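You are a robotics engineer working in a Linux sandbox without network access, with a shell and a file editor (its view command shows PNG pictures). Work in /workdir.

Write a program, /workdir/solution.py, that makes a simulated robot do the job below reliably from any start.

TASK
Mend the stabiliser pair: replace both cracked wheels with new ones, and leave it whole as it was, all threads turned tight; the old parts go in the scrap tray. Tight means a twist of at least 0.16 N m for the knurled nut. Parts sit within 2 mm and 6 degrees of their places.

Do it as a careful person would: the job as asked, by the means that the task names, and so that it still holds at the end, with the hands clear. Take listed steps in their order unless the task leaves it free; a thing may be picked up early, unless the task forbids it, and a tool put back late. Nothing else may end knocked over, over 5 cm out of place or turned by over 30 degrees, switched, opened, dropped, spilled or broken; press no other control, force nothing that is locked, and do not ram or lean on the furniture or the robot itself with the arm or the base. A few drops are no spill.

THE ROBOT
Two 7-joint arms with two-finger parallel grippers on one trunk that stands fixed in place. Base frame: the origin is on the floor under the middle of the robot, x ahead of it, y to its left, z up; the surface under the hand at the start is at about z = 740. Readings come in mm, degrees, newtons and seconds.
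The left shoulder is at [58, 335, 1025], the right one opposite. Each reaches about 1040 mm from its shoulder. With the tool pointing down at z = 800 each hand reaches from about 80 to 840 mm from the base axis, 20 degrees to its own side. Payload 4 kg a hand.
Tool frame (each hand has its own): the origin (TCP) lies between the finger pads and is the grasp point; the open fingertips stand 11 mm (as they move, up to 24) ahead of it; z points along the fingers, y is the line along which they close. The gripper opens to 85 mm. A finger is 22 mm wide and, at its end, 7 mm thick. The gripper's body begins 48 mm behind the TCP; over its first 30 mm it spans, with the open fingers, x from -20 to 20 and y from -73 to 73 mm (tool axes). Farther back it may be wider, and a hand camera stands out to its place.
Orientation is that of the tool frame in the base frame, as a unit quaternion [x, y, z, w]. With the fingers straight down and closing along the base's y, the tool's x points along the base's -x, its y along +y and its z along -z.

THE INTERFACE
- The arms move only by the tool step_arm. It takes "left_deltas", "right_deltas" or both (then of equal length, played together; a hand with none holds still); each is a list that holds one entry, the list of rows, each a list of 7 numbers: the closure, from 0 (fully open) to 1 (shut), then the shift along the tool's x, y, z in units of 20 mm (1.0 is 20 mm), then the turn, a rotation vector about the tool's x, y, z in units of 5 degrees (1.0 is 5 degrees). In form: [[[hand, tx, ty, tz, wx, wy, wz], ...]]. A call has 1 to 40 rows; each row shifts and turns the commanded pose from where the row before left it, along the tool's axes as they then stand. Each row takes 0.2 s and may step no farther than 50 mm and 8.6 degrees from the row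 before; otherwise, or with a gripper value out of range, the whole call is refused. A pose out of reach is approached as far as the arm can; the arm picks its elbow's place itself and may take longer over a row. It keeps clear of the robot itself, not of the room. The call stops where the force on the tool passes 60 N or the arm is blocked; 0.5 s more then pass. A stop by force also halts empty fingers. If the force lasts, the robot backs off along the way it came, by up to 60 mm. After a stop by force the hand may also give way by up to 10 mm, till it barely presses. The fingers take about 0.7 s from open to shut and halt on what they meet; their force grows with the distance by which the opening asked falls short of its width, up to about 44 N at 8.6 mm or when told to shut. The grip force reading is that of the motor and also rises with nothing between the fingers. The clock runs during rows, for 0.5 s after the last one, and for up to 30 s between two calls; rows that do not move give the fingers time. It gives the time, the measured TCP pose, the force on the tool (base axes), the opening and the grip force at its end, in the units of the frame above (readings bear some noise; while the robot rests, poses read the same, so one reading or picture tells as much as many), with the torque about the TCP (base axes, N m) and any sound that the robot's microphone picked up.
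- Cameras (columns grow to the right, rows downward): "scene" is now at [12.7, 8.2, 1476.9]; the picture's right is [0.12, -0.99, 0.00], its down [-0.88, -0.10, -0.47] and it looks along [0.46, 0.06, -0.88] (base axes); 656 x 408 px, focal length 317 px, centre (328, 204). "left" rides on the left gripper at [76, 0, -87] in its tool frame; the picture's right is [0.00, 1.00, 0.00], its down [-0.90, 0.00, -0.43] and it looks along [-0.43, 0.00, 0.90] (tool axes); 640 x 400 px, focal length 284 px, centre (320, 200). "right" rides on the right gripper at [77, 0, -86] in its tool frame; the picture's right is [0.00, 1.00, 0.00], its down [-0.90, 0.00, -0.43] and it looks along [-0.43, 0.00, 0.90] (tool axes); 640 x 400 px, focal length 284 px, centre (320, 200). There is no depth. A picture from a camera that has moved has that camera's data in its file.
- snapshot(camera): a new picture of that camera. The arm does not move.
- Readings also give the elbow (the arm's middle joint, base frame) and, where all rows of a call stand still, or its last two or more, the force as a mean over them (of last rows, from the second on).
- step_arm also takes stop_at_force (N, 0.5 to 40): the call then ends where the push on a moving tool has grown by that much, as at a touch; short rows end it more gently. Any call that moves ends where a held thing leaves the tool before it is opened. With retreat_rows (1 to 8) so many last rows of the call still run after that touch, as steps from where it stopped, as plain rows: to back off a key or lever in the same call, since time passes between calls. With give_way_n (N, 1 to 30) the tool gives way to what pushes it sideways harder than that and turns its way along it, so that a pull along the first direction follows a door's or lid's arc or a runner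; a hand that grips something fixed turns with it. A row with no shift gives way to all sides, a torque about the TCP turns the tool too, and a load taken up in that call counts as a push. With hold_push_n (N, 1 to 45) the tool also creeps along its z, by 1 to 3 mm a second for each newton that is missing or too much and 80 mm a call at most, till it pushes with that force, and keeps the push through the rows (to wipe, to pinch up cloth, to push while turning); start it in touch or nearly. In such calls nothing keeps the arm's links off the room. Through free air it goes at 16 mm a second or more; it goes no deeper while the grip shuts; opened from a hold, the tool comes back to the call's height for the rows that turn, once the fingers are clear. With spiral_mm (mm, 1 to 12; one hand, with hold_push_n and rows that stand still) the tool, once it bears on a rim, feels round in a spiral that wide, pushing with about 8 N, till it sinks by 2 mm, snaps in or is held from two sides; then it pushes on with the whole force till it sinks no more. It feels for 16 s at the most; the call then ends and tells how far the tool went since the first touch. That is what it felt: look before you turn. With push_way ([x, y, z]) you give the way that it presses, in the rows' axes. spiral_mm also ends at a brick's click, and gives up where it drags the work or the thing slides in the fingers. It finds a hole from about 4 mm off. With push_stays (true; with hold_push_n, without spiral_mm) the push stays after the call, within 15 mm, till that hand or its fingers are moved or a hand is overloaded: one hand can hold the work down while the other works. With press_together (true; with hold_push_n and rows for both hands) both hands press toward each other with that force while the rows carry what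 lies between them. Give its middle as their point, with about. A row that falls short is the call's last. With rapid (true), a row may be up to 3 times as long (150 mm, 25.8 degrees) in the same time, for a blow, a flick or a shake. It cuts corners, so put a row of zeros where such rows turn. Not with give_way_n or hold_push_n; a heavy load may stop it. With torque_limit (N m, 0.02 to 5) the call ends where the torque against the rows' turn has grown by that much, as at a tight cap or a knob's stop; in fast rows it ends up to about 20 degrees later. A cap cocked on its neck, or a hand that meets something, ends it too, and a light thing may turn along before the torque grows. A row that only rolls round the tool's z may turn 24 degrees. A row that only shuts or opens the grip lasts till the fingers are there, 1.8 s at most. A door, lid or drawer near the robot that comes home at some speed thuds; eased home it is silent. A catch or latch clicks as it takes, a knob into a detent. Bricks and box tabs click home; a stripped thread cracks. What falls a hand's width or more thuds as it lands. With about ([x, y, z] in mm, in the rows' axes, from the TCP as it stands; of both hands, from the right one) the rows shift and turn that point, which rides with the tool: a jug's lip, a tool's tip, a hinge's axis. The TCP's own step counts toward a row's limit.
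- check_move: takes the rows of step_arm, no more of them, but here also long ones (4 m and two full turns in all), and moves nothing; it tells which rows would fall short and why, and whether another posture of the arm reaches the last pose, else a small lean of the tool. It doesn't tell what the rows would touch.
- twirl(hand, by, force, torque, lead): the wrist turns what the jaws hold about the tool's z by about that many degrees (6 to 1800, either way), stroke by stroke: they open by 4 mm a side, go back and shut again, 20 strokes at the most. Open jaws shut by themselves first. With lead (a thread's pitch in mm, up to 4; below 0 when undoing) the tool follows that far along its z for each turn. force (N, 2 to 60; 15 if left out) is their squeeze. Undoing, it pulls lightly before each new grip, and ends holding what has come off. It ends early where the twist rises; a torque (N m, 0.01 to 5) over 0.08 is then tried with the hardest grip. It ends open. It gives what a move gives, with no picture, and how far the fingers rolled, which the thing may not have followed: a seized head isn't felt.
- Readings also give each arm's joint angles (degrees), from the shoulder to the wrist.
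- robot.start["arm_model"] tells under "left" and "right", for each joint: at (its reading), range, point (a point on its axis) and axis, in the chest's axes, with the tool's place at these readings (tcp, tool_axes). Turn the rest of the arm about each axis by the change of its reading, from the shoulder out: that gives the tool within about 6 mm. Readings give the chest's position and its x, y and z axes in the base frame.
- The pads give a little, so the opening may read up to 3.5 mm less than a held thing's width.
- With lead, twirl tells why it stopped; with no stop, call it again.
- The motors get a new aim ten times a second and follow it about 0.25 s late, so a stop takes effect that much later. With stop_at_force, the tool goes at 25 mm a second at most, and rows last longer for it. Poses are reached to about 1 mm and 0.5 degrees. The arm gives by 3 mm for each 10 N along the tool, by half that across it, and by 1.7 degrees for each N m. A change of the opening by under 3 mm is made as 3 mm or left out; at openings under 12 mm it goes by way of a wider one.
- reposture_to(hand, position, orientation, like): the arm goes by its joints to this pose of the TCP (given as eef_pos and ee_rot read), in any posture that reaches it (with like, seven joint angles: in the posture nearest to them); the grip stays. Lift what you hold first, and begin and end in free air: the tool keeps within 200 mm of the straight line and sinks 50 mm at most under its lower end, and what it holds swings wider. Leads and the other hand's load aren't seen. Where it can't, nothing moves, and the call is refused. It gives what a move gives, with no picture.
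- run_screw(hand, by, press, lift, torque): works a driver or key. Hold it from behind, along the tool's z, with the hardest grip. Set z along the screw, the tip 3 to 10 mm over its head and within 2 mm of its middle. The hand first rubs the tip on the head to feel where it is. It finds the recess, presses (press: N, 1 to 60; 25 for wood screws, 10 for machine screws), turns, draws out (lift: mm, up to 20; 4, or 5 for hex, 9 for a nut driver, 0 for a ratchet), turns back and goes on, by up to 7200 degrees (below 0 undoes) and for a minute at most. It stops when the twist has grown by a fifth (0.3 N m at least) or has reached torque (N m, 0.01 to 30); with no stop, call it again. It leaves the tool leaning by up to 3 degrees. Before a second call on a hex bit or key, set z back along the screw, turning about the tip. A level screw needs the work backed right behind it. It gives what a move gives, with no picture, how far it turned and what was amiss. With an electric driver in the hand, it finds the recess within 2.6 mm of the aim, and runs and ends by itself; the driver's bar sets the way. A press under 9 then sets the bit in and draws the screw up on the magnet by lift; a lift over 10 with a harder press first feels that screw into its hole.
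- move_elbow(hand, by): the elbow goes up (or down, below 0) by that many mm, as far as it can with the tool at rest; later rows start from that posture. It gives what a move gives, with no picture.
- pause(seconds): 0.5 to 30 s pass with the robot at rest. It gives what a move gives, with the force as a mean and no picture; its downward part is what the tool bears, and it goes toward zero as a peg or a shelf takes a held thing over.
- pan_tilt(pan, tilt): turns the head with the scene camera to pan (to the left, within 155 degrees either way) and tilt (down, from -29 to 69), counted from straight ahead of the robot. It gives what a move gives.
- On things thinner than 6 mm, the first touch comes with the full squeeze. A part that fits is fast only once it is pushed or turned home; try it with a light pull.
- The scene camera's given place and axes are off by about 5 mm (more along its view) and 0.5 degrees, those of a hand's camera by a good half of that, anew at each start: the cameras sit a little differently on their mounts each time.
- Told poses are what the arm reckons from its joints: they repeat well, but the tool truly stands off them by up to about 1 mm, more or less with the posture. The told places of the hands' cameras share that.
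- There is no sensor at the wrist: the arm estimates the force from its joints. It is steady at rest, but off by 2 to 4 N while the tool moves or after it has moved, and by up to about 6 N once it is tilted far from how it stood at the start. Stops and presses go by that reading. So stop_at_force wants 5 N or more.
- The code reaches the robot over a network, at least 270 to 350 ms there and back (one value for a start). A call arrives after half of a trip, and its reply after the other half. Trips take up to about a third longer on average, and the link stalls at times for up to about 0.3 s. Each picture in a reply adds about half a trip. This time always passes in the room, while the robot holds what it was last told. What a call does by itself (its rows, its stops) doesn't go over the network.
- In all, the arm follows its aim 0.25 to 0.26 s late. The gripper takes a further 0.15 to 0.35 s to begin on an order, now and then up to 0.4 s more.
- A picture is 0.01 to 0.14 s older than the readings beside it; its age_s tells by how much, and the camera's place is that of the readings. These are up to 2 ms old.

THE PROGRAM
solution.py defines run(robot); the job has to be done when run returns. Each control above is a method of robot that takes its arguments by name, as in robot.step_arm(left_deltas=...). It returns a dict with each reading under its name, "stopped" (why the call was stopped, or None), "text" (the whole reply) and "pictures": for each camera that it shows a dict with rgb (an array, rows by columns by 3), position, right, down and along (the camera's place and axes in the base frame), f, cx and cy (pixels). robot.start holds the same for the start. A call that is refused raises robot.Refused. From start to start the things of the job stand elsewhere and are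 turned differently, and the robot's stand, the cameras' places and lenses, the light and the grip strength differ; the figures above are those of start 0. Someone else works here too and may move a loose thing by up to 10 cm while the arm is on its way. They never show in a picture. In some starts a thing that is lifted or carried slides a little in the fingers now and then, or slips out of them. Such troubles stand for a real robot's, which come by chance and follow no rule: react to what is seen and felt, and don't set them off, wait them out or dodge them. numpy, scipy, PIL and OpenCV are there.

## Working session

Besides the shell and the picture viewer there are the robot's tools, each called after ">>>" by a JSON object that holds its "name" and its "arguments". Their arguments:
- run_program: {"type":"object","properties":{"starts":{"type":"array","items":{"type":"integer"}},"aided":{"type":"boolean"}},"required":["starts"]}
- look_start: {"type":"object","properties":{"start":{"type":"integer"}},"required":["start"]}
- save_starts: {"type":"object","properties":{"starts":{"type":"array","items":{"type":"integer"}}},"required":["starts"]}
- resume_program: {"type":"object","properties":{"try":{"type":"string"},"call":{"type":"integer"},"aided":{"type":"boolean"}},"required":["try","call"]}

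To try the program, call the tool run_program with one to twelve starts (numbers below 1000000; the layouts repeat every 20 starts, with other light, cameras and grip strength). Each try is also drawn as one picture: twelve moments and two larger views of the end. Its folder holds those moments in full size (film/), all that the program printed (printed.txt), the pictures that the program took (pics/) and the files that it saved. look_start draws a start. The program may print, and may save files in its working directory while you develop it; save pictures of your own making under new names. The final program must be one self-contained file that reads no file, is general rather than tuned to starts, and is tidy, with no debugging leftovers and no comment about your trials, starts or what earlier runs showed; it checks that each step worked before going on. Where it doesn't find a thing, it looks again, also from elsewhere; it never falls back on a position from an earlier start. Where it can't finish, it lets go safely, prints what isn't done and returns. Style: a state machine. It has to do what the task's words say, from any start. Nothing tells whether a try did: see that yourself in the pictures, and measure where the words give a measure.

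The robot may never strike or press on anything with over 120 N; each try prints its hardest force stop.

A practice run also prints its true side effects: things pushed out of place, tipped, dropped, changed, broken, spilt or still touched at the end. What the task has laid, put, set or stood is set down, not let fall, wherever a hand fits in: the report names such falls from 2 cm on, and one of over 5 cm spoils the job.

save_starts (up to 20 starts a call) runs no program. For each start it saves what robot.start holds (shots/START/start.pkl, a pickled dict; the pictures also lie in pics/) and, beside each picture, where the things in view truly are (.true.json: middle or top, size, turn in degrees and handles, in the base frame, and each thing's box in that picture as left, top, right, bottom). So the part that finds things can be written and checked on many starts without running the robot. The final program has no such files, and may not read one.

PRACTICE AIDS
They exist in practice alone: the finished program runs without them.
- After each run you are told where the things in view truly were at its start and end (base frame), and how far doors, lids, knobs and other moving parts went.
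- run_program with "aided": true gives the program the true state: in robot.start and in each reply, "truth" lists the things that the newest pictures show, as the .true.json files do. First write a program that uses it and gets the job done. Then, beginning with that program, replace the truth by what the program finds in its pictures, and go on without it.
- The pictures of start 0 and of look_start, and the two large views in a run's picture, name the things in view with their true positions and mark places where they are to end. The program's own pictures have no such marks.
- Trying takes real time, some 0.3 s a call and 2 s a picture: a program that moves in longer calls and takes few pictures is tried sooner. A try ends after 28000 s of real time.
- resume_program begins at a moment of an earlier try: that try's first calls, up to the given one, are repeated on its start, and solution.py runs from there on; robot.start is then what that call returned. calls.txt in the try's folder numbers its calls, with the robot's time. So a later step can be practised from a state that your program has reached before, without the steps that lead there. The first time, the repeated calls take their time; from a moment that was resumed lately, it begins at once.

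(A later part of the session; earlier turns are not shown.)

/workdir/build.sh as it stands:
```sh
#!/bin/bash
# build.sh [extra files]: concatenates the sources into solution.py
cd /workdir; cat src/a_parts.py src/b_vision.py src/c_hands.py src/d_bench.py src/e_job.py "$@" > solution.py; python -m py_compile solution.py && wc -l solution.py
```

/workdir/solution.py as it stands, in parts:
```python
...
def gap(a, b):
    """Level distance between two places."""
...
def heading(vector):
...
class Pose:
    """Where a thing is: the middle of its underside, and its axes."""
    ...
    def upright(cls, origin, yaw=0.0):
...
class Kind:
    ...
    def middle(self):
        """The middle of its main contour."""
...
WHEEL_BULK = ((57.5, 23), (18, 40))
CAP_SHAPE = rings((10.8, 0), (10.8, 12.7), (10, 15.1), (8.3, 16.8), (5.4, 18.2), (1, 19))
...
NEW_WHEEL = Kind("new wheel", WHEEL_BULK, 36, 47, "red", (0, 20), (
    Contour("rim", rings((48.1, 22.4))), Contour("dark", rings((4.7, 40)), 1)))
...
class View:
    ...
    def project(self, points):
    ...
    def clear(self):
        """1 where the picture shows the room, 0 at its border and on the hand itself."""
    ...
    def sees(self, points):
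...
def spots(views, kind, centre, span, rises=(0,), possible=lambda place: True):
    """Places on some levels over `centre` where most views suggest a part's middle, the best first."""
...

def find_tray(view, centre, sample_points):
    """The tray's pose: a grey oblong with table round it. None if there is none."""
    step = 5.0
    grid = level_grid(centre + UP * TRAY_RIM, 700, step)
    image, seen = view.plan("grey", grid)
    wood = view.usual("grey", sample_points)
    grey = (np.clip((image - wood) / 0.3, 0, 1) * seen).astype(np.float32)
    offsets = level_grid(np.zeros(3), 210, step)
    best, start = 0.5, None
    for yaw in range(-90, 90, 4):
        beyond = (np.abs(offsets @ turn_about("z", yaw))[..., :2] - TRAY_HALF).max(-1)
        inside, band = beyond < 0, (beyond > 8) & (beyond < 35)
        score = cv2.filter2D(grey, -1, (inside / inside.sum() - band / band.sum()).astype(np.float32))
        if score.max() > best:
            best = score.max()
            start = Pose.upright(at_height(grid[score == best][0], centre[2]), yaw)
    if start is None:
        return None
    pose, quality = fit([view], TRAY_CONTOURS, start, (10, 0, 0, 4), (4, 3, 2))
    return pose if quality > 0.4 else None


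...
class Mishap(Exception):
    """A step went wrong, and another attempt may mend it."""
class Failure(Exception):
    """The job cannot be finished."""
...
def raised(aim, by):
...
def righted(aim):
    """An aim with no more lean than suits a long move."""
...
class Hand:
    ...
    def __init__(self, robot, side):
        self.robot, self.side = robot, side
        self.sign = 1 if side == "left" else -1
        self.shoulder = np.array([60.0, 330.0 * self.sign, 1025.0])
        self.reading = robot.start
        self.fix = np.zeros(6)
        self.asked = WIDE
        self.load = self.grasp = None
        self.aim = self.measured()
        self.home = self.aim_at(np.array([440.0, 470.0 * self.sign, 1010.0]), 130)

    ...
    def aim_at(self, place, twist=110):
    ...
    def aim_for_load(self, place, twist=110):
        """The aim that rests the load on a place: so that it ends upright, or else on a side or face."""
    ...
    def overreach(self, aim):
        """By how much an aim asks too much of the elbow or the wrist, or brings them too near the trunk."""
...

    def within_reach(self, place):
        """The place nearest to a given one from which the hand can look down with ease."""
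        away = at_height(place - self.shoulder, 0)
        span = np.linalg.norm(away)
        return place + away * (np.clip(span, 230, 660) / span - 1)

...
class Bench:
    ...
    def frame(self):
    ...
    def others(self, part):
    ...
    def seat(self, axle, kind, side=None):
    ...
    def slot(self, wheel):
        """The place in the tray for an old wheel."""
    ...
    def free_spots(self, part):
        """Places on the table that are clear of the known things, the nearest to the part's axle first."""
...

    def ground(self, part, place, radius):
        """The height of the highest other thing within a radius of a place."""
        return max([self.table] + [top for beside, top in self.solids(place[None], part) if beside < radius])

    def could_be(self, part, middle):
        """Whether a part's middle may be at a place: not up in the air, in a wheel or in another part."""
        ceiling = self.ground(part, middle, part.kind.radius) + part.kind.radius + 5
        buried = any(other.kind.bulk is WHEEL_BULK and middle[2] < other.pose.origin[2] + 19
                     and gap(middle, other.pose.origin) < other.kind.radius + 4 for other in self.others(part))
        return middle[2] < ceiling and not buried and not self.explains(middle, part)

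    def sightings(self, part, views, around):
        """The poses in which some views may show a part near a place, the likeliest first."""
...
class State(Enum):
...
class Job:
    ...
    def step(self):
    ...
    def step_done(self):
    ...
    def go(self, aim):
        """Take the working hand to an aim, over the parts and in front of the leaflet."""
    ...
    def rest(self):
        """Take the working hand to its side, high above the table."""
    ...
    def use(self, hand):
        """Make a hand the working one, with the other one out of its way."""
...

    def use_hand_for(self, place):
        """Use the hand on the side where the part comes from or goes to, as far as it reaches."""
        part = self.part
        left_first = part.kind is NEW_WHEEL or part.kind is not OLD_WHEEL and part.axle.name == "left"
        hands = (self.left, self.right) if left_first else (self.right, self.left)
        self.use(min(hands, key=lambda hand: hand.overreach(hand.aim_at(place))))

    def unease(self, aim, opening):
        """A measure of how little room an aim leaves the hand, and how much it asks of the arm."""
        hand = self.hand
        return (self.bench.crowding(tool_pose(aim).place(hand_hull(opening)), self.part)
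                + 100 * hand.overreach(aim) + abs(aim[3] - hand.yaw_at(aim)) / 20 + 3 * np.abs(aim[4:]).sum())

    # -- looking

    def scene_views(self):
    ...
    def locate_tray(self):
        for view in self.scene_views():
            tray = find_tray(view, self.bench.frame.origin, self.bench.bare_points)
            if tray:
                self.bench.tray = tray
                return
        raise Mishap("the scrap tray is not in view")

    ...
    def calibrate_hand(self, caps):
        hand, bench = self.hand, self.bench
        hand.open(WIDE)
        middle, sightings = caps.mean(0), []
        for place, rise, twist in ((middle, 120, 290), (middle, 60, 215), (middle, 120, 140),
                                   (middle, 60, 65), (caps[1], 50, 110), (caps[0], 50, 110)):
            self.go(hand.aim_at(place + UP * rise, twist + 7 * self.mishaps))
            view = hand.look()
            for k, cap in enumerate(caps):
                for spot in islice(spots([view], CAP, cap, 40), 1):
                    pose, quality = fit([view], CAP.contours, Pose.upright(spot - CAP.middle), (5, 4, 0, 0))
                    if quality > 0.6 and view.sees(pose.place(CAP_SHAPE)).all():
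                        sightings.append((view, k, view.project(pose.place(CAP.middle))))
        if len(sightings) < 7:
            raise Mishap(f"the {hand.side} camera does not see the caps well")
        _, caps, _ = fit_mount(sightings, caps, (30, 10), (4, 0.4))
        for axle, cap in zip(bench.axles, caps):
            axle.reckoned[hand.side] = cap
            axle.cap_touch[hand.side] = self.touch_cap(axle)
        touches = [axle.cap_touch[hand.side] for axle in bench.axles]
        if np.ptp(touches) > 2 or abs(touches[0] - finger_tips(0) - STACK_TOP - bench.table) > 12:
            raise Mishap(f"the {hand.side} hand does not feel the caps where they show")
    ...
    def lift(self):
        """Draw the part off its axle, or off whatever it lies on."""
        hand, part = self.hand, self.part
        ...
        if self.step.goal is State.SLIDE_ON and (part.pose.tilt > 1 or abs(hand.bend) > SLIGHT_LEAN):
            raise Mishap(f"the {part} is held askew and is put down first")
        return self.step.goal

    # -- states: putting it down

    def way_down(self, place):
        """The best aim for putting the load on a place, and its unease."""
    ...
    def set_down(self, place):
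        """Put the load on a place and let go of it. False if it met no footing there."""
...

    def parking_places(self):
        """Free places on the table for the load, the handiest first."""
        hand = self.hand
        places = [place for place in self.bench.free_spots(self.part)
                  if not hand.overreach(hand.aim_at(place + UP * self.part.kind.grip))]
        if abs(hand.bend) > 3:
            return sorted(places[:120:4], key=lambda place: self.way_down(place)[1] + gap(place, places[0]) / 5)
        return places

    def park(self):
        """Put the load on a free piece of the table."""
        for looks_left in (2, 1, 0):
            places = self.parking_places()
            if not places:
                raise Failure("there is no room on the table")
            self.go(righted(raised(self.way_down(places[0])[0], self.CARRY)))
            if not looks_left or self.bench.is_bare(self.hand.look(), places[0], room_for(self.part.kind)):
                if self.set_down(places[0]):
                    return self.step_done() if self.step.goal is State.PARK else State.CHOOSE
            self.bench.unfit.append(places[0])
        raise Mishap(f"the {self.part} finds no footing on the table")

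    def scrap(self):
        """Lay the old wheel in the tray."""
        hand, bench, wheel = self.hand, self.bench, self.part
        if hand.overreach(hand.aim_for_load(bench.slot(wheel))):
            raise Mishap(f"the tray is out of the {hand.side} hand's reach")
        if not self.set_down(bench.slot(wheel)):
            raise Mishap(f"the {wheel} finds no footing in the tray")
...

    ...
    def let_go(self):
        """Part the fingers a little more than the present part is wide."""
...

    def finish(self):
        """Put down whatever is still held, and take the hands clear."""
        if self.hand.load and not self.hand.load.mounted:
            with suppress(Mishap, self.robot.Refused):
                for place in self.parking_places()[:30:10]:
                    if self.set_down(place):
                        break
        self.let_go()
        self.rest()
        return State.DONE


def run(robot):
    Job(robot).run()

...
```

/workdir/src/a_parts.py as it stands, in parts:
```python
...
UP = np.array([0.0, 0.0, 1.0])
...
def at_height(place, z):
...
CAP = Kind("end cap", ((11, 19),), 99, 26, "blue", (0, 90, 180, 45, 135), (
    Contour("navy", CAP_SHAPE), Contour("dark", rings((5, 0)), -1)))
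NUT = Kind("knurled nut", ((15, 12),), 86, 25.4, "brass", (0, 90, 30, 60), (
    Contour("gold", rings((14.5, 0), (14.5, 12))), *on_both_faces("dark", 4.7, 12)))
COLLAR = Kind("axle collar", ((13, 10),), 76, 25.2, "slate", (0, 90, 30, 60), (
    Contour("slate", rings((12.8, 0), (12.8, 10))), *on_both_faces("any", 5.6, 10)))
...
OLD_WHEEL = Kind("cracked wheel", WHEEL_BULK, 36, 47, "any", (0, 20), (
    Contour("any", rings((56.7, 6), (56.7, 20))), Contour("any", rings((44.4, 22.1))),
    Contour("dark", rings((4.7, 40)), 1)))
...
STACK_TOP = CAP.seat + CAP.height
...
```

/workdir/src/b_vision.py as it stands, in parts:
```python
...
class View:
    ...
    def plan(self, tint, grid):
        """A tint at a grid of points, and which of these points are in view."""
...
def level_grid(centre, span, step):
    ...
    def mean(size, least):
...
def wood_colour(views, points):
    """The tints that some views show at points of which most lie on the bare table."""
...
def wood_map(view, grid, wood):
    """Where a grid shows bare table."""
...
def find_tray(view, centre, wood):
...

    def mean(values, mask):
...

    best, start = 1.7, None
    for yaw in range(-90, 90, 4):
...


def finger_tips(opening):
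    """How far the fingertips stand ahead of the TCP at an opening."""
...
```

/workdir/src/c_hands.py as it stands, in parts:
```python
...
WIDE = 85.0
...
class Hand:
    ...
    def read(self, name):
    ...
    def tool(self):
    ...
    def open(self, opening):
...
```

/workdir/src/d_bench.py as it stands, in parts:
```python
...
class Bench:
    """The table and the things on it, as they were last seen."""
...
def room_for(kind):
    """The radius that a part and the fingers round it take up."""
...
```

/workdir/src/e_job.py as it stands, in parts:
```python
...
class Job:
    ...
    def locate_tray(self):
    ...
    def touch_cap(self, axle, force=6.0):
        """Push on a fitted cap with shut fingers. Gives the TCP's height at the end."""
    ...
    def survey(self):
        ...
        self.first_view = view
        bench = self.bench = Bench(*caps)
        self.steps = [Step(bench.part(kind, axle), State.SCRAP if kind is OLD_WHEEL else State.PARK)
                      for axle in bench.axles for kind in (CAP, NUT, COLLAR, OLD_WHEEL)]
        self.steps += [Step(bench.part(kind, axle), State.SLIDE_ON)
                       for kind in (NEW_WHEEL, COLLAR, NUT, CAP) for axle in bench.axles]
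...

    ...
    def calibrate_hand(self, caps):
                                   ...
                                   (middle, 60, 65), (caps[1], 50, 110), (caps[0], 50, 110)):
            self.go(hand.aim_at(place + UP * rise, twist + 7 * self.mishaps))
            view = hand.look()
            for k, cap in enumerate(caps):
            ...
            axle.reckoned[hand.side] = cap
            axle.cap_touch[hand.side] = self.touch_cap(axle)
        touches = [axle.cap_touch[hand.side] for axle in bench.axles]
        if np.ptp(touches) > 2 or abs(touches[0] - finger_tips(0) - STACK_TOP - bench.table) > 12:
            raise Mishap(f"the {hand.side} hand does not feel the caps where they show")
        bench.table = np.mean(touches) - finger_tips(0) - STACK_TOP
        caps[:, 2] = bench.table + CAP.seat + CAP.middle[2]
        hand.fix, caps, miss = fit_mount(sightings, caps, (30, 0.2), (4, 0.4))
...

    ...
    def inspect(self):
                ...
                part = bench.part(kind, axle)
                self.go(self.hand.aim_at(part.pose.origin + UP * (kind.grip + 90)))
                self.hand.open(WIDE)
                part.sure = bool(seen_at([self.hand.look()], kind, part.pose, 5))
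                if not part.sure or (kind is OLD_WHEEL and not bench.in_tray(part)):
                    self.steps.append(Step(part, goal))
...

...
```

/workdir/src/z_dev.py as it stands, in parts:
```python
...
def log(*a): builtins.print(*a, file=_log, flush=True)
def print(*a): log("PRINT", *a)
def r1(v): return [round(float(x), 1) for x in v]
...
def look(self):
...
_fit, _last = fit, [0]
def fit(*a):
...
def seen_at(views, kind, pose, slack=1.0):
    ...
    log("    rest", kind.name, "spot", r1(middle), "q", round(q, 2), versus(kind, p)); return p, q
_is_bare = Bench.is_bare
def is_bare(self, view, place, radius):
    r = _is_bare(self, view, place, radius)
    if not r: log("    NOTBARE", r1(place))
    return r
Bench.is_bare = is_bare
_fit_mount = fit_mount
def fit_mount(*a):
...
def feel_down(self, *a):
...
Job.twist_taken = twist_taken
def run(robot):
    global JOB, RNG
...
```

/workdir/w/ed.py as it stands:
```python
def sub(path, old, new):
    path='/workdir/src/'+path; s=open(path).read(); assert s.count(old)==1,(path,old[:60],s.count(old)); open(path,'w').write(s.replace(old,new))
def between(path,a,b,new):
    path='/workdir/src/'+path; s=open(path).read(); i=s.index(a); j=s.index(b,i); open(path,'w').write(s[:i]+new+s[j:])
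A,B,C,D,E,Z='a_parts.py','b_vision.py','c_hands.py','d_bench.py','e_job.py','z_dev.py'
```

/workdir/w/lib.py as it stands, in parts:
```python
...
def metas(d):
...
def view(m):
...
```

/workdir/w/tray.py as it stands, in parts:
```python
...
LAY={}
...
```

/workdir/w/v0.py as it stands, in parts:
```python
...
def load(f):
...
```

```bash
cd /workdir && sed -i 's/best, start = 1.7, None/best, start = 1.62, None/' src/b_vision.py && cat > w/bare.py <<'EOF'
__name__='x'
exec(open('/workdir/w/tray.py').read())
import re
out=[]
for d in sorted(sum((glob.glob(f'/workdir/runs/{a}*') for a in sys.argv[1:]),[])):
    s=int(d.split('start')[1]); tray,c=LAY[s%20]; b=Bench(np.array(c[0],float),np.array(c[1],float)); M=metas(os.path.basename(d))
    state={}; st=None
    for l in open(d+'/log.txt'):
        if l.startswith('=='): st=l.split()[1]
        k=re.match(r' (\d+) t\d+ snapshot',l)
        if k: state[int(k[1])]=st
    wood={side:wood_colour([view(m) for n,m in M.items() if state[n]=='CALIBRATE' and m[3]==side],b.bare_points) for side in ('left','right')}
    for n,m in M.items():
        if state[n]=='PARK' and m[7]<38 and m[5][2]>850:
            v=view(m); kind=min((CAP,NUT,COLLAR,OLD_WHEEL),key=lambda k:abs(k.width-v.opening))
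            v.blockers.append(kind.hull+v.tool.origin-UP*kind.grip)
            place=at_height(v.tool.origin,740); r=room_for(kind)
            offsets=level_grid(np.zeros(3),r,3.0); seen=v.plan('any',offsets+place)[1]&(np.linalg.norm(offsets,axis=-1)<r)
            f=[wood_map(v,offsets+place,w)[seen].mean() for w in (wood[v.side],wood_colour([v],b.bare_points))]
            out.append((d[14:],n,kind.name,np.round(place[:2]),np.round(f,2),int(seen.sum())))
print(len(out))
for o in out:
    if min(o[4])<0.9: print(*o)
EOF
timeout 570 python w/bare.py 018 019 015 2>&1 | tail -40
```

```text
149
019_start43 65 end cap [ 445. -240.] [0.48 0.48] 290
019_start43 146 axle collar [ 385. -250.] [0.88 0.88] 330
019_start51 289 cracked wheel [ 455. -490.] [1. 0.] 178
019_start51 291 cracked wheel [ 334. -510.] [1. 0.] 181
```

```bash
cd /workdir && python - <<'EOF'
exec(open('w/ed.py').read())
between(D,'    def is_bare(self','    def ground(self','')
sub(B,'''def find_tray(view''','''def is_bare(view, place, radius, wood):
    """Whether a view shows nothing but table round a place."""
    offsets = level_grid(np.zeros(3), radius, 3.0)
    seen = view.plan("any", offsets + place)[1] & (np.linalg.norm(offsets, axis=-1) < radius)
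    return wood_map(view, offsets + place, wood)[seen].sum() >= 0.85 * seen.sum()


def find_tray(view''')
sub(C,'''        self.fix = np.zeros(6)
''','''        self.fix, self.wood = np.zeros(6), None       # its camera's mount, and the table's colour in it
''')
sub(C,'''    def within_reach(self, place):''','''    def reaches(self, place):
        return self.overreach(self.aim_at(place)) < 10

    def within_reach(self, place):''')
sub(E,'''            tray = find_tray(view, self.bench.frame.origin, self.bench.bare_points)
''','''            tray = find_tray(view, self.bench.frame.origin, wood_colour([view], self.bench.bare_points))
''')
sub(E,'''        middle, sightings = caps.mean(0), []
''','''        middle, views, sightings = caps.mean(0), [], []
''')
sub(E,'''            view = hand.look()
            for k, cap in enumerate(caps):
                for spot in islice(spots([view], CAP, cap, 40), 1):
                    pose, quality = fit([view], CAP.contours, Pose.upright(spot - CAP.middle), (5, 4, 0, 0))
                    if quality > 0.6 and view.sees(pose.place(CAP_SHAPE)).all():
                        sightings.append((view, k, view.project(pose.place(CAP.middle))))
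''','''            views.append(hand.look())
        hand.wood = wood_colour(views, bench.bare_points)
        for view, (k, cap) in product(views, enumerate(caps)):
            for spot in islice(spots([view], CAP, cap, 40), 1):
                pose, quality = fit([view], CAP.contours, Pose.upright(spot - CAP.middle), (5, 4, 0, 0))
                if quality > 0.6 and view.sees(pose.place(CAP_SHAPE)).all():
                    sightings.append((view, k, view.project(pose.place(CAP.middle))))
''')
between(E,'    def use_hand_for(self','    def unease(','''    def use_hand_for(self, place):
        """Use a hand that reaches a place and the part's goal; of two such, the one on the part's side."""
        part = self.part
        left_first = part.kind is NEW_WHEEL or part.kind is not OLD_WHEEL and part.axle.name == "left"
        hands = (self.left, self.right) if left_first else (self.right, self.left)
        self.use(min(hands, key=lambda hand: (not hand.reaches(place), not hand.reaches(self.goal_place()),
                                              hand.overreach(hand.aim_at(place)))))

    def goal_place(self):
        """Where the TCP is when the part lies in the tray or sits on its axle."""
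        part, bench = self.part, self.bench
        under = bench.slot(part) if self.step.goal is State.SCRAP else bench.seat(part.axle, part.kind).origin
        return under + UP * part.kind.grip

''')
sub(E,'''            raise Mishap(f"the {part} is held askew and is put down first")
''','''            raise Mishap(f"the {part} is held askew and is put down first")
        if self.step.goal is not State.PARK and not hand.reaches(self.goal_place()):
            raise Mishap(f"the {part} is put down for the other hand to take")
''')
sub(E,'''        if hand.overreach(hand.aim_for_load(bench.slot(wheel))):
            raise Mishap(f"the tray is out of the {hand.side} hand's reach")
''','')
sub(E,'''        hand, bench, wheel = self.hand, self.bench, self.part
        if not self.set''','''        bench, wheel = self.bench, self.part
        if not self.set''')
between(E,'    def parking_places(self','    def scrap(self','''    def parking_places(self):
        """Free places on the table for the load, the handiest first."""
        hand, grip = self.hand, UP * self.part.kind.grip
        takers = [each for each in (self.left, self.right) if each.reaches(self.goal_place())]
        places = [place for place in self.bench.free_spots(self.part)
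                  if not hand.overreach(hand.aim_at(place + grip))
                  and any(taker.reaches(place + grip) for taker in takers)]
        if abs(hand.bend) < 3:
            return places
        return sorted(places[:120:4], key=lambda place: self.way_down(place)[1] + gap(place, places[0]) / 5)

    def park(self):
        """Put the load on a free piece of the table."""
        hand, part = self.hand, self.part
        for looks_left in (2, 1, 0):
            places = self.parking_places()
            if not places:
                raise Failure("there is no room on the table")
            self.go(righted(raised(self.way_down(places[0])[0], self.CARRY)))
            if not looks_left or is_bare(hand.look(), places[0], room_for(part.kind), hand.wood):
                if self.set_down(places[0]):
                    return self.step_done() if self.step.goal is State.PARK else State.CHOOSE
            self.bench.unfit.append(places[0])
        raise Mishap(f"the {part} finds no footing on the table")

''')
between(E,'    def finish(self','def run(robot)','''    def finish(self):
        """Lower whatever is still held till it bears, let go, and take the hands clear."""
        hand = self.hand
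        if hand.load and not hand.load.mounted:
            with suppress(Mishap, self.robot.Refused):
                if not any(self.set_down(place) for place in self.parking_places()[:30:10]):
                    self.go(hand.aim_for_load(self.bench.frame.origin + UP * self.CARRY))
                    hand.feel_down(self.CARRY)
        self.let_go()
        self.rest()
        return State.DONE


''')
sub(D,'''            buried''','''            buried''') if False else None
sub(D,'''        buried = any(other.kind.bulk is WHEEL_BULK and middle[2] < other.pose.origin[2] + 19
                     and gap(middle, other.pose.origin) < other.kind.radius + 4 for other in self.others(part))
''','''        wheels = [other.pose.origin for other in self.others(part) if other.kind.bulk is WHEEL_BULK]
        buried = any(middle[2] < wheel[2] + 19 and gap(middle, wheel) < OLD_WHEEL.radius + 4 for wheel in wheels)
''')
sub(D,'''        buried = any(middle[2] < wheel[2] + 19 and gap(middle, wheel) < OLD_WHEEL.radius + 4 for wheel in wheels)
''','''        buried = any(middle[2] < each[2] + 19 and gap(middle, each) < OLD_WHEEL.radius + 4 for each in wheels)
''')
sub(Z,'''_is_bare = Bench.is_bare
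def is_bare(self, view, place, radius):
    r = _is_bare(self, view, place, radius)
    if not r: log("    NOTBARE", r1(place))
    return r
Bench.is_bare = is_bare
''','''_is_bare = is_bare
def is_bare(view, place, radius, wood):
    r = _is_bare(view, place, radius, wood)
    if not r: log("    NOTBARE", r1(place))
    return r
_find_tray = find_tray
def find_tray(*a):
    r = _find_tray(*a); log("    TRAY", r and (r1(r.origin), round(heading(r.axes[:, 0])), round(_last[0][1], 2))); return r
''')
EOF
./build.sh; awk 'length>110' solution.py; python -m pyflakes solution.py 2>&1 | head; ./build.sh src/z_dev.py
```

```text
1480 solution.py
python3.13: No module named pyflakes
1574 solution.py
```

```bash
cd /workdir && python - <<'EOF'
exec(open('w/ed.py').read())
sub(E,'''            self.go(hand.aim_at(place + UP * rise, twist + 7 * self.mishaps))
''','''            self.go(hand.aim_at(hand.within_reach(place + UP * rise), twist + 7 * self.mishaps))
''')
sub(E,'''            axle.cap_touch[hand.side] = self.touch_cap(axle)
        touches = [axle.cap_touch[hand.side] for axle in bench.axles]
        if np.ptp(touches) > 2 or abs(touches[0] - finger_tips(0) - STACK_TOP - bench.table) > 12:
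            raise Mishap(f"the {hand.side} hand does not feel the caps where they show")
        bench.table = np.mean(touches) - finger_tips(0) - STACK_TOP
''','''            if hand.reaches(cap + UP * 50):
                axle.cap_touch[hand.side] = self.touch_cap(axle)
                levels.append(axle.cap_touch[hand.side] - finger_tips(0) - STACK_TOP)
        if not levels or np.ptp(levels) > 2 or abs(levels[0] - bench.table) > 12:
            raise Mishap(f"the {hand.side} hand does not feel the caps where they show")
        bench.table = np.mean(levels)
''')
sub(E,'''        middle, views, sightings = caps.mean(0), [], []
''','''        middle, views, sightings, levels = caps.mean(0), [], [], []
''')
sub(E,'''        bench = self.bench
        self.use(self.right)
        self.locate_tray()
''','''        bench, hand = self.bench, self.right
        self.use(hand)
        self.locate_tray()
''')
sub(E,'''                self.go(self.hand.aim_at(part.pose.origin + UP * (kind.grip + 90)))
                self.hand.open(WIDE)
                part.sure = bool(seen_at([self.hand.look()], kind, part.pose, 5))
''','''                self.go(hand.aim_at(hand.within_reach(part.pose.origin + UP * (kind.grip + 90))))
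                hand.open(WIDE)
                part.sure = bool(seen_at([hand.look()], kind, part.pose, 5))
''')
EOF
./build.sh src/z_dev.py
```

```text
1575 solution.py
```

>>> {"name": "run_program", "arguments": {"starts": [43,51,50,52,53,54,55,56,57,58,59,69]}}

```text
start 43: the program ran to its end; ended at 1609 s after 695 calls; force stops 0; side effects: none; picture: runs/020_start43/film.png
truly, at the start (base frame, mm): new red wheel middle [362.0, 234.0, 760.0], turned 162.0 degrees; axle collar middle [445.0, 35.0, 821.0], turned -90.0 degrees; new red wheel middle [593.0, 265.0, 760.0], turned 62.0 degrees; axle collar middle [445.0, -135.0, 821.0], turned -90.0 degrees; knurled nut middle [445.0, 35.0, 832.0], turned -90.0 degrees; end cap middle [445.0, 35.0, 848.0], turned -90.0 degrees; knurled nut middle [445.0, -135.0, 832.0], turned -90.0 degrees; end cap middle [445.0, -135.0, 848.0], turned -90.0 degrees; cracked wheel middle [445.0, 35.0, 796.0], turned -90.0 degrees; cracked wheel middle [445.0, -135.0, 796.0], turned -90.0 degrees; scrap tray top [521.0, -360.0, 744.0], turned -107.0 degrees; scrap tray middle [521.0, -360.0, 758.0], turned -107.0 degrees
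truly, at the end (base frame, mm): new red wheel middle [446.0, 35.0, 796.0], turned 141.0 degrees; axle collar middle [444.0, 35.0, 821.0], turned -101.0 degrees; new red wheel middle [445.0, -135.0, 796.0], turned 21.0 degrees; knurled nut middle [445.0, 35.0, 832.0], turned -129.0 degrees; end cap middle [445.0, 35.0, 848.0], turned 41.0 degrees; knurled nut middle [445.0, -135.0, 832.0], turned 9.0 degrees; end cap middle [445.0, -135.0, 848.0], turned -93.0 degrees; cracked wheel middle [452.0, -334.0, 764.0], turned -130.0 degrees; cracked wheel middle [579.0, -372.0, 764.0], turned -127.0 degrees; scrap tray top [521.0, -360.0, 744.0], turned -107.0 degrees; scrap tray middle [521.0, -360.0, 758.0], turned -107.0 degrees
end t 1609.2 calls 695 left 0

start 51: the program ran to its end; ended at 854 s after 356 calls; force stops 0; side effects: none; picture: runs/020_start51/film.png
truly, at the start (base frame, mm): new red wheel middle [340.0, 282.0, 760.0], turned 149.0 degrees; axle collar middle [395.0, 35.0, 821.0], turned -90.0 degrees; new red wheel middle [687.0, 209.0, 760.0], turned 8.0 degrees; axle collar middle [395.0, -135.0, 821.0], turned -90.0 degrees; knurled nut middle [395.0, 35.0, 832.0], turned -90.0 degrees; end cap middle [395.0, 35.0, 848.0], turned -90.0 degrees; knurled nut middle [395.0, -135.0, 832.0], turned -90.0 degrees; end cap middle [395.0, -135.0, 848.0], turned -90.0 degrees; cracked wheel middle [395.0, 35.0, 796.0], turned -90.0 degrees; cracked wheel middle [395.0, -135.0, 796.0], turned -90.0 degrees; scrap tray top [383.0, -343.0, 744.0], turned -80.0 degrees; scrap tray middle [383.0, -343.0, 758.0], turned -80.0 degrees; leaflet middle [698.0, -132.0, 873.0], turned -91.0 degrees
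truly, at the end (base frame, mm): new red wheel middle [340.0, 282.0, 760.0], turned 149.0 degrees; axle collar middle [455.0, 149.0, 745.0], turned -75.0 degrees; new red wheel middle [386.0, -65.0, 785.0], turned 117.0 degrees; axle collar middle [272.0, 20.0, 745.0], turned -47.0 degrees; knurled nut middle [334.0, 151.0, 746.0], turned -118.0 degrees; end cap middle [395.0, 141.0, 749.0], turned 85.0 degrees; knurled nut middle [272.0, -41.0, 746.0], turned 29.0 degrees; end cap middle [273.0, -101.0, 749.0], turned -73.0 degrees; cracked wheel middle [317.0, -353.0, 764.0], turned 155.0 degrees; cracked wheel middle [450.0, -331.0, 764.0], turned -120.0 degrees; scrap tray top [383.0, -343.0, 744.0], turned -80.0 degrees; scrap tray middle [383.0, -343.0, 758.0], turned -80.0 degrees
end t 853.7 calls 356 left 8

start 50: the program ran to its end; ended at 1789 s after 820 calls; force stops 0; side effects: none; picture: runs/020_start50/film.png
truly, at the start (base frame, mm): new red wheel middle [374.0, 376.0, 760.0], turned 44.0 degrees; axle collar middle [445.0, 85.0, 821.0], turned -90.0 degrees; new red wheel middle [563.0, 301.0, 760.0], turned -7.0 degrees; axle collar middle [445.0, -85.0, 821.0], turned -90.0 degrees; knurled nut middle [445.0, 85.0, 832.0], turned -90.0 degrees; end cap middle [445.0, 85.0, 848.0], turned -90.0 degrees; knurled nut middle [445.0, -85.0, 832.0], turned -90.0 degrees; end cap middle [445.0, -85.0, 848.0], turned -90.0 degrees; cracked wheel middle [445.0, 85.0, 796.0], turned -90.0 degrees; cracked wheel middle [445.0, -85.0, 796.0], turned -90.0 degrees; scrap tray top [577.0, -328.0, 744.0], turned -90.0 degrees; scrap tray middle [577.0, -328.0, 758.0], turned -90.0 degrees
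truly, at the end (base frame, mm): new red wheel middle [445.0, 85.0, 796.0], turned 5.0 degrees; axle collar middle [444.0, 85.0, 821.0], turned -93.0 degrees; new red wheel middle [445.0, -86.0, 796.0], turned -62.0 degrees; knurled nut middle [445.0, 85.0, 832.0], turned -127.0 degrees; end cap middle [445.0, 85.0, 848.0], turned -151.0 degrees; knurled nut middle [445.0, -85.0, 832.0], turned 20.0 degrees; end cap middle [445.0, -85.0, 848.0], turned -29.0 degrees; cracked wheel middle [512.0, -323.0, 764.0], turned -140.0 degrees; cracked wheel middle [647.0, -324.0, 764.0], turned 46.0 degrees; scrap tray top [577.0, -328.0, 744.0], turned -90.0 degrees; scrap tray middle [577.0, -328.0, 758.0], turned -90.0 degrees
end t 1788.5 calls 820 left 0

start 52: the program ran to its end; ended at 1560 s after 687 calls; force stops 0; side effects: none; picture: runs/020_start52/film.png
truly, at the start (base frame, mm): new red wheel middle [333.0, 203.0, 760.0], turned 55.0 degrees; axle collar middle [445.0, 35.0, 821.0], turned -90.0 degrees; new red wheel middle [623.0, 345.0, 760.0], turned 9.0 degrees; axle collar middle [445.0, -135.0, 821.0], turned -90.0 degrees; knurled nut middle [445.0, 35.0, 832.0], turned -90.0 degrees; end cap middle [445.0, 35.0, 848.0], turned -90.0 degrees; knurled nut middle [445.0, -135.0, 832.0], turned -90.0 degrees; end cap middle [445.0, -135.0, 848.0], turned -90.0 degrees; cracked wheel middle [445.0, 35.0, 796.0], turned -90.0 degrees; cracked wheel middle [445.0, -135.0, 796.0], turned -90.0 degrees; scrap tray top [432.0, -358.0, 744.0], turned -104.0 degrees; scrap tray middle [432.0, -358.0, 758.0], turned -104.0 degrees; leaflet middle [808.0, -36.0, 873.0], turned -90.0 degrees
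truly, at the end (base frame, mm): new red wheel middle [445.0, 34.0, 796.0], turned 46.0 degrees; axle collar middle [445.0, 35.0, 821.0], turned -90.0 degrees; new red wheel middle [445.0, -136.0, 796.0], turned -27.0 degrees; knurled nut middle [445.0, 35.0, 832.0], turned -132.0 degrees; end cap middle [445.0, 35.0, 848.0], turned -92.0 degrees; knurled nut middle [445.0, -135.0, 832.0], turned 11.0 degrees; end cap middle [445.0, -135.0, 848.0], turned -92.0 degrees; cracked wheel middle [368.0, -339.0, 764.0], turned -131.0 degrees; cracked wheel middle [500.0, -371.0, 764.0], turned -125.0 degrees; scrap tray top [432.0, -358.0, 744.0], turned -104.0 degrees; scrap tray middle [432.0, -358.0, 758.0], turned -104.0 degrees
end t 1559.6 calls 687 left 0

start 53: the program ran to its end; ended at 1790 s after 810 calls; force stops 0; side effects: none; picture: runs/020_start53/film.png
truly, at the start (base frame, mm): new red wheel middle [307.0, 222.0, 760.0], turned 89.0 degrees; axle collar middle [445.0, 35.0, 821.0], turned -90.0 degrees; new red wheel middle [502.0, 197.0, 760.0], turned -40.0 degrees; axle collar middle [445.0, -135.0, 821.0], turned -90.0 degrees; knurled nut middle [445.0, 35.0, 832.0], turned -90.0 degrees; end cap middle [445.0, 35.0, 848.0], turned -90.0 degrees; knurled nut middle [445.0, -135.0, 832.0], turned -90.0 degrees; end cap middle [445.0, -135.0, 848.0], turned -90.0 degrees; cracked wheel middle [445.0, 35.0, 796.0], turned -90.0 degrees; cracked wheel middle [445.0, -135.0, 796.0], turned -90.0 degrees; scrap tray top [479.0, -347.0, 744.0], turned -91.0 degrees; scrap tray middle [479.0, -347.0, 758.0], turned -91.0 degrees; leaflet middle [764.0, 82.0, 873.0], turned -90.0 degrees
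truly, at the end (base frame, mm): new red wheel middle [445.0, 35.0, 796.0], turned 63.0 degrees; new red wheel middle [445.0, -136.0, 796.0], turned -74.0 degrees; knurled nut middle [445.0, 35.0, 832.0], turned -110.0 degrees; end cap middle [445.0, 35.0, 848.0], turned -90.0 degrees; knurled nut middle [445.0, -135.0, 832.0], turned 11.0 degrees; end cap middle [445.0, -135.0, 848.0], turned -103.0 degrees; cracked wheel middle [414.0, -343.0, 764.0], turned -132.0 degrees; cracked wheel middle [548.0, -344.0, 764.0], turned -122.0 degrees; scrap tray top [479.0, -347.0, 744.0], turned -91.0 degrees; scrap tray middle [479.0, -347.0, 758.0], turned -91.0 degrees
end t 1789.5 calls 810 left 0

start 54: the program ran to its end; ended at 1595 s after 689 calls; force stops 0; side effects: none; picture: runs/020_start54/film.png
truly, at the start (base frame, mm): new red wheel middle [303.0, 385.0, 760.0], turned 142.0 degrees; axle collar middle [395.0, 185.0, 821.0], turned -90.0 degrees; new red wheel middle [485.0, 429.0, 760.0], turned -106.0 degrees; knurled nut middle [395.0, 185.0, 832.0], turned -90.0 degrees; end cap middle [395.0, 185.0, 848.0], turned -90.0 degrees; knurled nut middle [395.0, 15.0, 832.0], turned -90.0 degrees; end cap middle [395.0, 15.0, 848.0], turned -90.0 degrees; cracked wheel middle [395.0, 185.0, 796.0], turned -90.0 degrees; cracked wheel middle [395.0, 15.0, 796.0], turned -90.0 degrees; scrap tray top [447.0, -250.0, 744.0], turned -104.0 degrees; leaflet middle [718.0, 222.0, 873.0], turned -89.0 degrees; scrap tray middle [447.0, -250.0, 758.0], turned -104.0 degrees
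truly, at the end (base frame, mm): new red wheel middle [395.0, 184.0, 796.0], turned 110.0 degrees; axle collar middle [395.0, 185.0, 821.0], turned -111.0 degrees; new red wheel middle [395.0, 14.0, 796.0], turned -158.0 degrees; knurled nut middle [395.0, 185.0, 832.0], turned -163.0 degrees; end cap middle [395.0, 185.0, 848.0], turned -94.0 degrees; knurled nut middle [395.0, 15.0, 832.0], turned 2.0 degrees; end cap middle [395.0, 15.0, 848.0], turned -95.0 degrees; cracked wheel middle [384.0, -234.0, 764.0], turned -134.0 degrees; cracked wheel middle [515.0, -267.0, 764.0], turned -132.0 degrees; scrap tray top [447.0, -250.0, 744.0], turned -104.0 degrees; scrap tray middle [447.0, -250.0, 758.0], turned -104.0 degrees; leaflet middle [718.0, 222.0, 873.0], turned -89.0 degrees
end t 1594.4 calls 689 left 0

start 55: the program ran to its end; ended at 1765 s after 888 calls; force stops 0; side effects: none; picture: runs/020_start55/film.png
truly, at the start (base frame, mm): new red wheel middle [279.0, 217.0, 760.0], turned 117.0 degrees; axle collar middle [395.0, 35.0, 821.0], turned -90.0 degrees; new red wheel middle [477.0, 307.0, 760.0], turned -49.0 degrees; axle collar middle [395.0, -135.0, 821.0], turned -90.0 degrees; knurled nut middle [395.0, 35.0, 832.0], turned -90.0 degrees; end cap middle [395.0, 35.0, 848.0], turned -90.0 degrees; knurled nut middle [395.0, -135.0, 832.0], turned -90.0 degrees; end cap middle [395.0, -135.0, 848.0], turned -90.0 degrees; cracked wheel middle [395.0, 35.0, 796.0], turned -90.0 degrees; cracked wheel middle [395.0, -135.0, 796.0], turned -90.0 degrees; scrap tray top [452.0, -357.0, 744.0], turned -103.0 degrees; scrap tray middle [452.0, -357.0, 758.0], turned -103.0 degrees; leaflet middle [747.0, 77.0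, 873.0], turned -85.0 degrees
truly, at the end (base frame, mm): new red wheel middle [395.0, 34.0, 796.0], turned 93.0 degrees; axle collar middle [395.0, 34.0, 821.0], turned -91.0 degrees; new red wheel middle [395.0, -136.0, 796.0], turned -96.0 degrees; knurled nut middle [395.0, 35.0, 832.0], turned -132.0 degrees; end cap middle [395.0, 35.0, 848.0], turned -100.0 degrees; knurled nut middle [395.0, -135.0, 832.0], turned 7.0 degrees; end cap middle [395.0, -135.0, 848.0], turned -92.0 degrees; cracked wheel middle [389.0, -340.0, 764.0], turned -142.0 degrees; cracked wheel middle [520.0, -369.0, 764.0], turned -125.0 degrees; scrap tray top [452.0, -357.0, 744.0], turned -103.0 degrees; scrap tray middle [452.0, -357.0, 758.0], turned -103.0 degrees
end t 1764.4 calls 888 left 0

start 56: the program ran to its end; ended at 1667 s after 766 calls; force stops 0; side effects: none; picture: runs/020_start56/film.png
truly, at the start (base frame, mm): new red wheel middle [433.0, 309.0, 760.0], turned -75.0 degrees; axle collar middle [445.0, 85.0, 821.0], turned -90.0 degrees; new red wheel middle [614.0, 283.0, 760.0], turned 175.0 degrees; axle collar middle [445.0, -85.0, 821.0], turned -90.0 degrees; knurled nut middle [445.0, 85.0, 832.0], turned -90.0 degrees; end cap middle [445.0, 85.0, 848.0], turned -90.0 degrees; knurled nut middle [445.0, -85.0, 832.0], turned -90.0 degrees; end cap middle [445.0, -85.0, 848.0], turned -90.0 degrees; cracked wheel middle [445.0, 85.0, 796.0], turned -90.0 degrees; cracked wheel middle [445.0, -85.0, 796.0], turned -90.0 degrees; scrap tray top [473.0, -351.0, 744.0], turned -94.0 degrees; scrap tray middle [473.0, -351.0, 758.0], turned -94.0 degrees
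truly, at the end (base frame, mm): new red wheel middle [445.0, 85.0, 796.0], turned -109.0 degrees; axle collar middle [445.0, 85.0, 821.0], turned -94.0 degrees; new red wheel middle [445.0, -85.0, 796.0], turned -162.0 degrees; knurled nut middle [445.0, 85.0, 832.0], turned -124.0 degrees; end cap middle [445.0, 85.0, 848.0], turned -151.0 degrees; knurled nut middle [445.0, -85.0, 832.0], turned 3.0 degrees; end cap middle [445.0, -85.0, 848.0], turned -55.0 degrees; cracked wheel middle [405.0, -345.0, 764.0], turned -142.0 degrees; cracked wheel middle [538.0, -354.0, 764.0], turned -124.0 degrees; scrap tray top [473.0, -351.0, 744.0], turned -94.0 degrees; scrap tray middle [473.0, -351.0, 758.0], turned -94.0 degrees
end t 1667.3 calls 766 left 0

start 57: the program ran to its end; ended at 1628 s after 741 calls; force stops 0; side effects: none; picture: runs/020_start57/film.png
truly, at the start (base frame, mm): new red wheel middle [516.0, 308.0, 760.0], turned -127.0 degrees; axle collar middle [445.0, 135.0, 821.0], turned -90.0 degrees; new red wheel middle [517.0, 497.0, 760.0], turned -160.0 degrees; knurled nut middle [445.0, 135.0, 832.0], turned -90.0 degrees; end cap middle [445.0, 135.0, 848.0], turned -90.0 degrees; knurled nut middle [445.0, -35.0, 832.0], turned -90.0 degrees; end cap middle [445.0, -35.0, 848.0], turned -90.0 degrees; cracked wheel middle [445.0, 135.0, 796.0], turned -90.0 degrees; cracked wheel middle [445.0, -35.0, 796.0], turned -90.0 degrees; scrap tray top [483.0, -331.0, 744.0], turned -72.0 degrees; scrap tray middle [483.0, -331.0, 758.0], turned -72.0 degrees
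truly, at the end (base frame, mm): new red wheel middle [446.0, 135.0, 796.0], turned -153.0 degrees; new red wheel middle [445.0, -35.0, 796.0], turned 138.0 degrees; knurled nut middle [445.0, 135.0, 832.0], turned -129.0 degrees; end cap middle [445.0, 135.0, 848.0], turned -59.0 degrees; knurled nut middle [445.0, -35.0, 832.0], turned 40.0 degrees; end cap middle [445.0, -35.0, 848.0], turned -88.0 degrees; cracked wheel middle [429.0, -352.0, 764.0], turned -144.0 degrees; cracked wheel middle [555.0, -311.0, 764.0], turned -128.0 degrees; scrap tray top [484.0, -331.0, 744.0], turned -72.0 degrees; scrap tray middle [484.0, -331.0, 758.0], turned -72.0 degrees
end t 1627.7 calls 741 left 0

start 58: the program ran to its end; ended at 1664 s after 734 calls; force stops 0; side effects: none; picture: runs/020_start58/film.png
truly, at the start (base frame, mm): new red wheel middle [450.0, 331.0, 760.0], turned -80.0 degrees; axle collar middle [395.0, 35.0, 821.0], turned -90.0 degrees; new red wheel middle [547.0, 173.0, 760.0], turned -160.0 degrees; axle collar middle [395.0, -135.0, 821.0], turned -90.0 degrees; knurled nut middle [395.0, 35.0, 832.0], turned -90.0 degrees; end cap middle [395.0, 35.0, 848.0], turned -90.0 degrees; knurled nut middle [395.0, -135.0, 832.0], turned -90.0 degrees; end cap middle [395.0, -135.0, 848.0], turned -90.0 degrees; cracked wheel middle [395.0, 35.0, 796.0], turned -90.0 degrees; cracked wheel middle [395.0, -135.0, 796.0], turned -90.0 degrees; scrap tray top [459.0, -374.0, 744.0], turned -63.0 degrees; scrap tray middle [459.0, -374.0, 758.0], turned -63.0 degrees; leaflet middle [767.0, 90.0, 873.0], turned -88.0 degrees
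truly, at the end (base frame, mm): new red wheel middle [395.0, 35.0, 796.0], turned -120.0 degrees; axle collar middle [396.0, 35.0, 821.0], turned -97.0 degrees; new red wheel middle [395.0, -135.0, 796.0], turned 163.0 degrees; knurled nut middle [395.0, 35.0, 832.0], turned -124.0 degrees; end cap middle [395.0, 35.0, 848.0], turned -100.0 degrees; knurled nut middle [395.0, -135.0, 832.0], turned 4.0 degrees; end cap middle [395.0, -135.0, 848.0], turned -96.0 degrees; cracked wheel middle [399.0, -397.0, 764.0], turned -153.0 degrees; cracked wheel middle [519.0, -337.0, 764.0], turned -121.0 degrees; scrap tray top [459.0, -374.0, 744.0], turned -63.0 degrees; scrap tray middle [459.0, -374.0, 758.0], turned -63.0 degrees
end t 1663.8 calls 734 left 0

start 59: the program ran to its end; ended at 1617 s after 710 calls; force stops 0; side effects: none; picture: runs/020_start59/film.png
truly, at the start (base frame, mm): new red wheel middle [377.0, 400.0, 760.0], turned 25.0 degrees; axle collar middle [445.0, 135.0, 821.0], turned -90.0 degrees; new red wheel middle [571.0, 476.0, 760.0], turned -140.0 degrees; knurled nut middle [445.0, 135.0, 832.0], turned -90.0 degrees; end cap middle [445.0, 135.0, 848.0], turned -90.0 degrees; knurled nut middle [445.0, -35.0, 832.0], turned -90.0 degrees; end cap middle [445.0, -35.0, 848.0], turned -90.0 degrees; cracked wheel middle [445.0, 135.0, 796.0], turned -90.0 degrees; cracked wheel middle [445.0, -35.0, 796.0], turned -90.0 degrees; scrap tray top [469.0, -217.0, 744.0], turned -89.0 degrees; scrap tray middle [469.0, -217.0, 758.0], turned -89.0 degrees
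truly, at the end (base frame, mm): new red wheel middle [445.0, 135.0, 796.0], turned -15.0 degrees; axle collar middle [446.0, 135.0, 821.0], turned -110.0 degrees; new red wheel middle [445.0, -35.0, 796.0], turned 165.0 degrees; knurled nut middle [445.0, 135.0, 832.0], turned -131.0 degrees; end cap middle [445.0, 135.0, 848.0], turned 40.0 degrees; knurled nut middle [445.0, -35.0, 832.0], turned -1.0 degrees; end cap middle [445.0, -35.0, 848.0], turned -90.0 degrees; cracked wheel middle [405.0, -217.0, 764.0], turned -122.0 degrees; cracked wheel middle [540.0, -214.0, 764.0], turned -117.0 degrees; scrap tray top [469.0, -217.0, 744.0], turned -89.0 degrees; scrap tray middle [469.0, -217.0, 758.0], turned -89.0 degrees
end t 1617.2 calls 710 left 0

start 69: the program ran to its end; ended at 1594 s after 686 calls; force stops 0; side effects: none; picture: runs/020_start69/film.png
truly, at the start (base frame, mm): new red wheel middle [502.0, 398.0, 760.0], turned 91.0 degrees; axle collar middle [595.0, 85.0, 821.0], turned -90.0 degrees; new red wheel middle [701.0, 314.0, 760.0], turned 113.0 degrees; axle collar middle [595.0, -85.0, 821.0], turned -90.0 degrees; knurled nut middle [595.0, 85.0, 832.0], turned -90.0 degrees; end cap middle [595.0, 85.0, 848.0], turned -90.0 degrees; knurled nut middle [595.0, -85.0, 832.0], turned -90.0 degrees; end cap middle [595.0, -85.0, 848.0], turned -90.0 degrees; cracked wheel middle [595.0, 85.0, 796.0], turned -90.0 degrees; cracked wheel middle [595.0, -85.0, 796.0], turned -90.0 degrees; scrap tray top [582.0, -329.0, 744.0], turned -75.0 degrees; scrap tray middle [582.0, -329.0, 758.0], turned -75.0 degrees
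truly, at the end (base frame, mm): new red wheel middle [595.0, 85.0, 796.0], turned 59.0 degrees; axle collar middle [595.0, 85.0, 821.0], turned -89.0 degrees; new red wheel middle [595.0, -86.0, 796.0], turned 80.0 degrees; knurled nut middle [595.0, 85.0, 832.0], turned -137.0 degrees; end cap middle [595.0, 85.0, 848.0], turned -88.0 degrees; knurled nut middle [595.0, -85.0, 832.0], turned 6.0 degrees; end cap middle [595.0, -85.0, 848.0], turned -90.0 degrees; cracked wheel middle [523.0, -345.0, 764.0], turned -132.0 degrees; cracked wheel middle [651.0, -310.0, 764.0], turned -108.0 degrees; scrap tray top [582.0, -329.0, 744.0], turned -75.0 degrees; scrap tray middle [582.0, -329.0, 758.0], turned -75.0 degrees
end t 1594.3 calls 686 left 0
```

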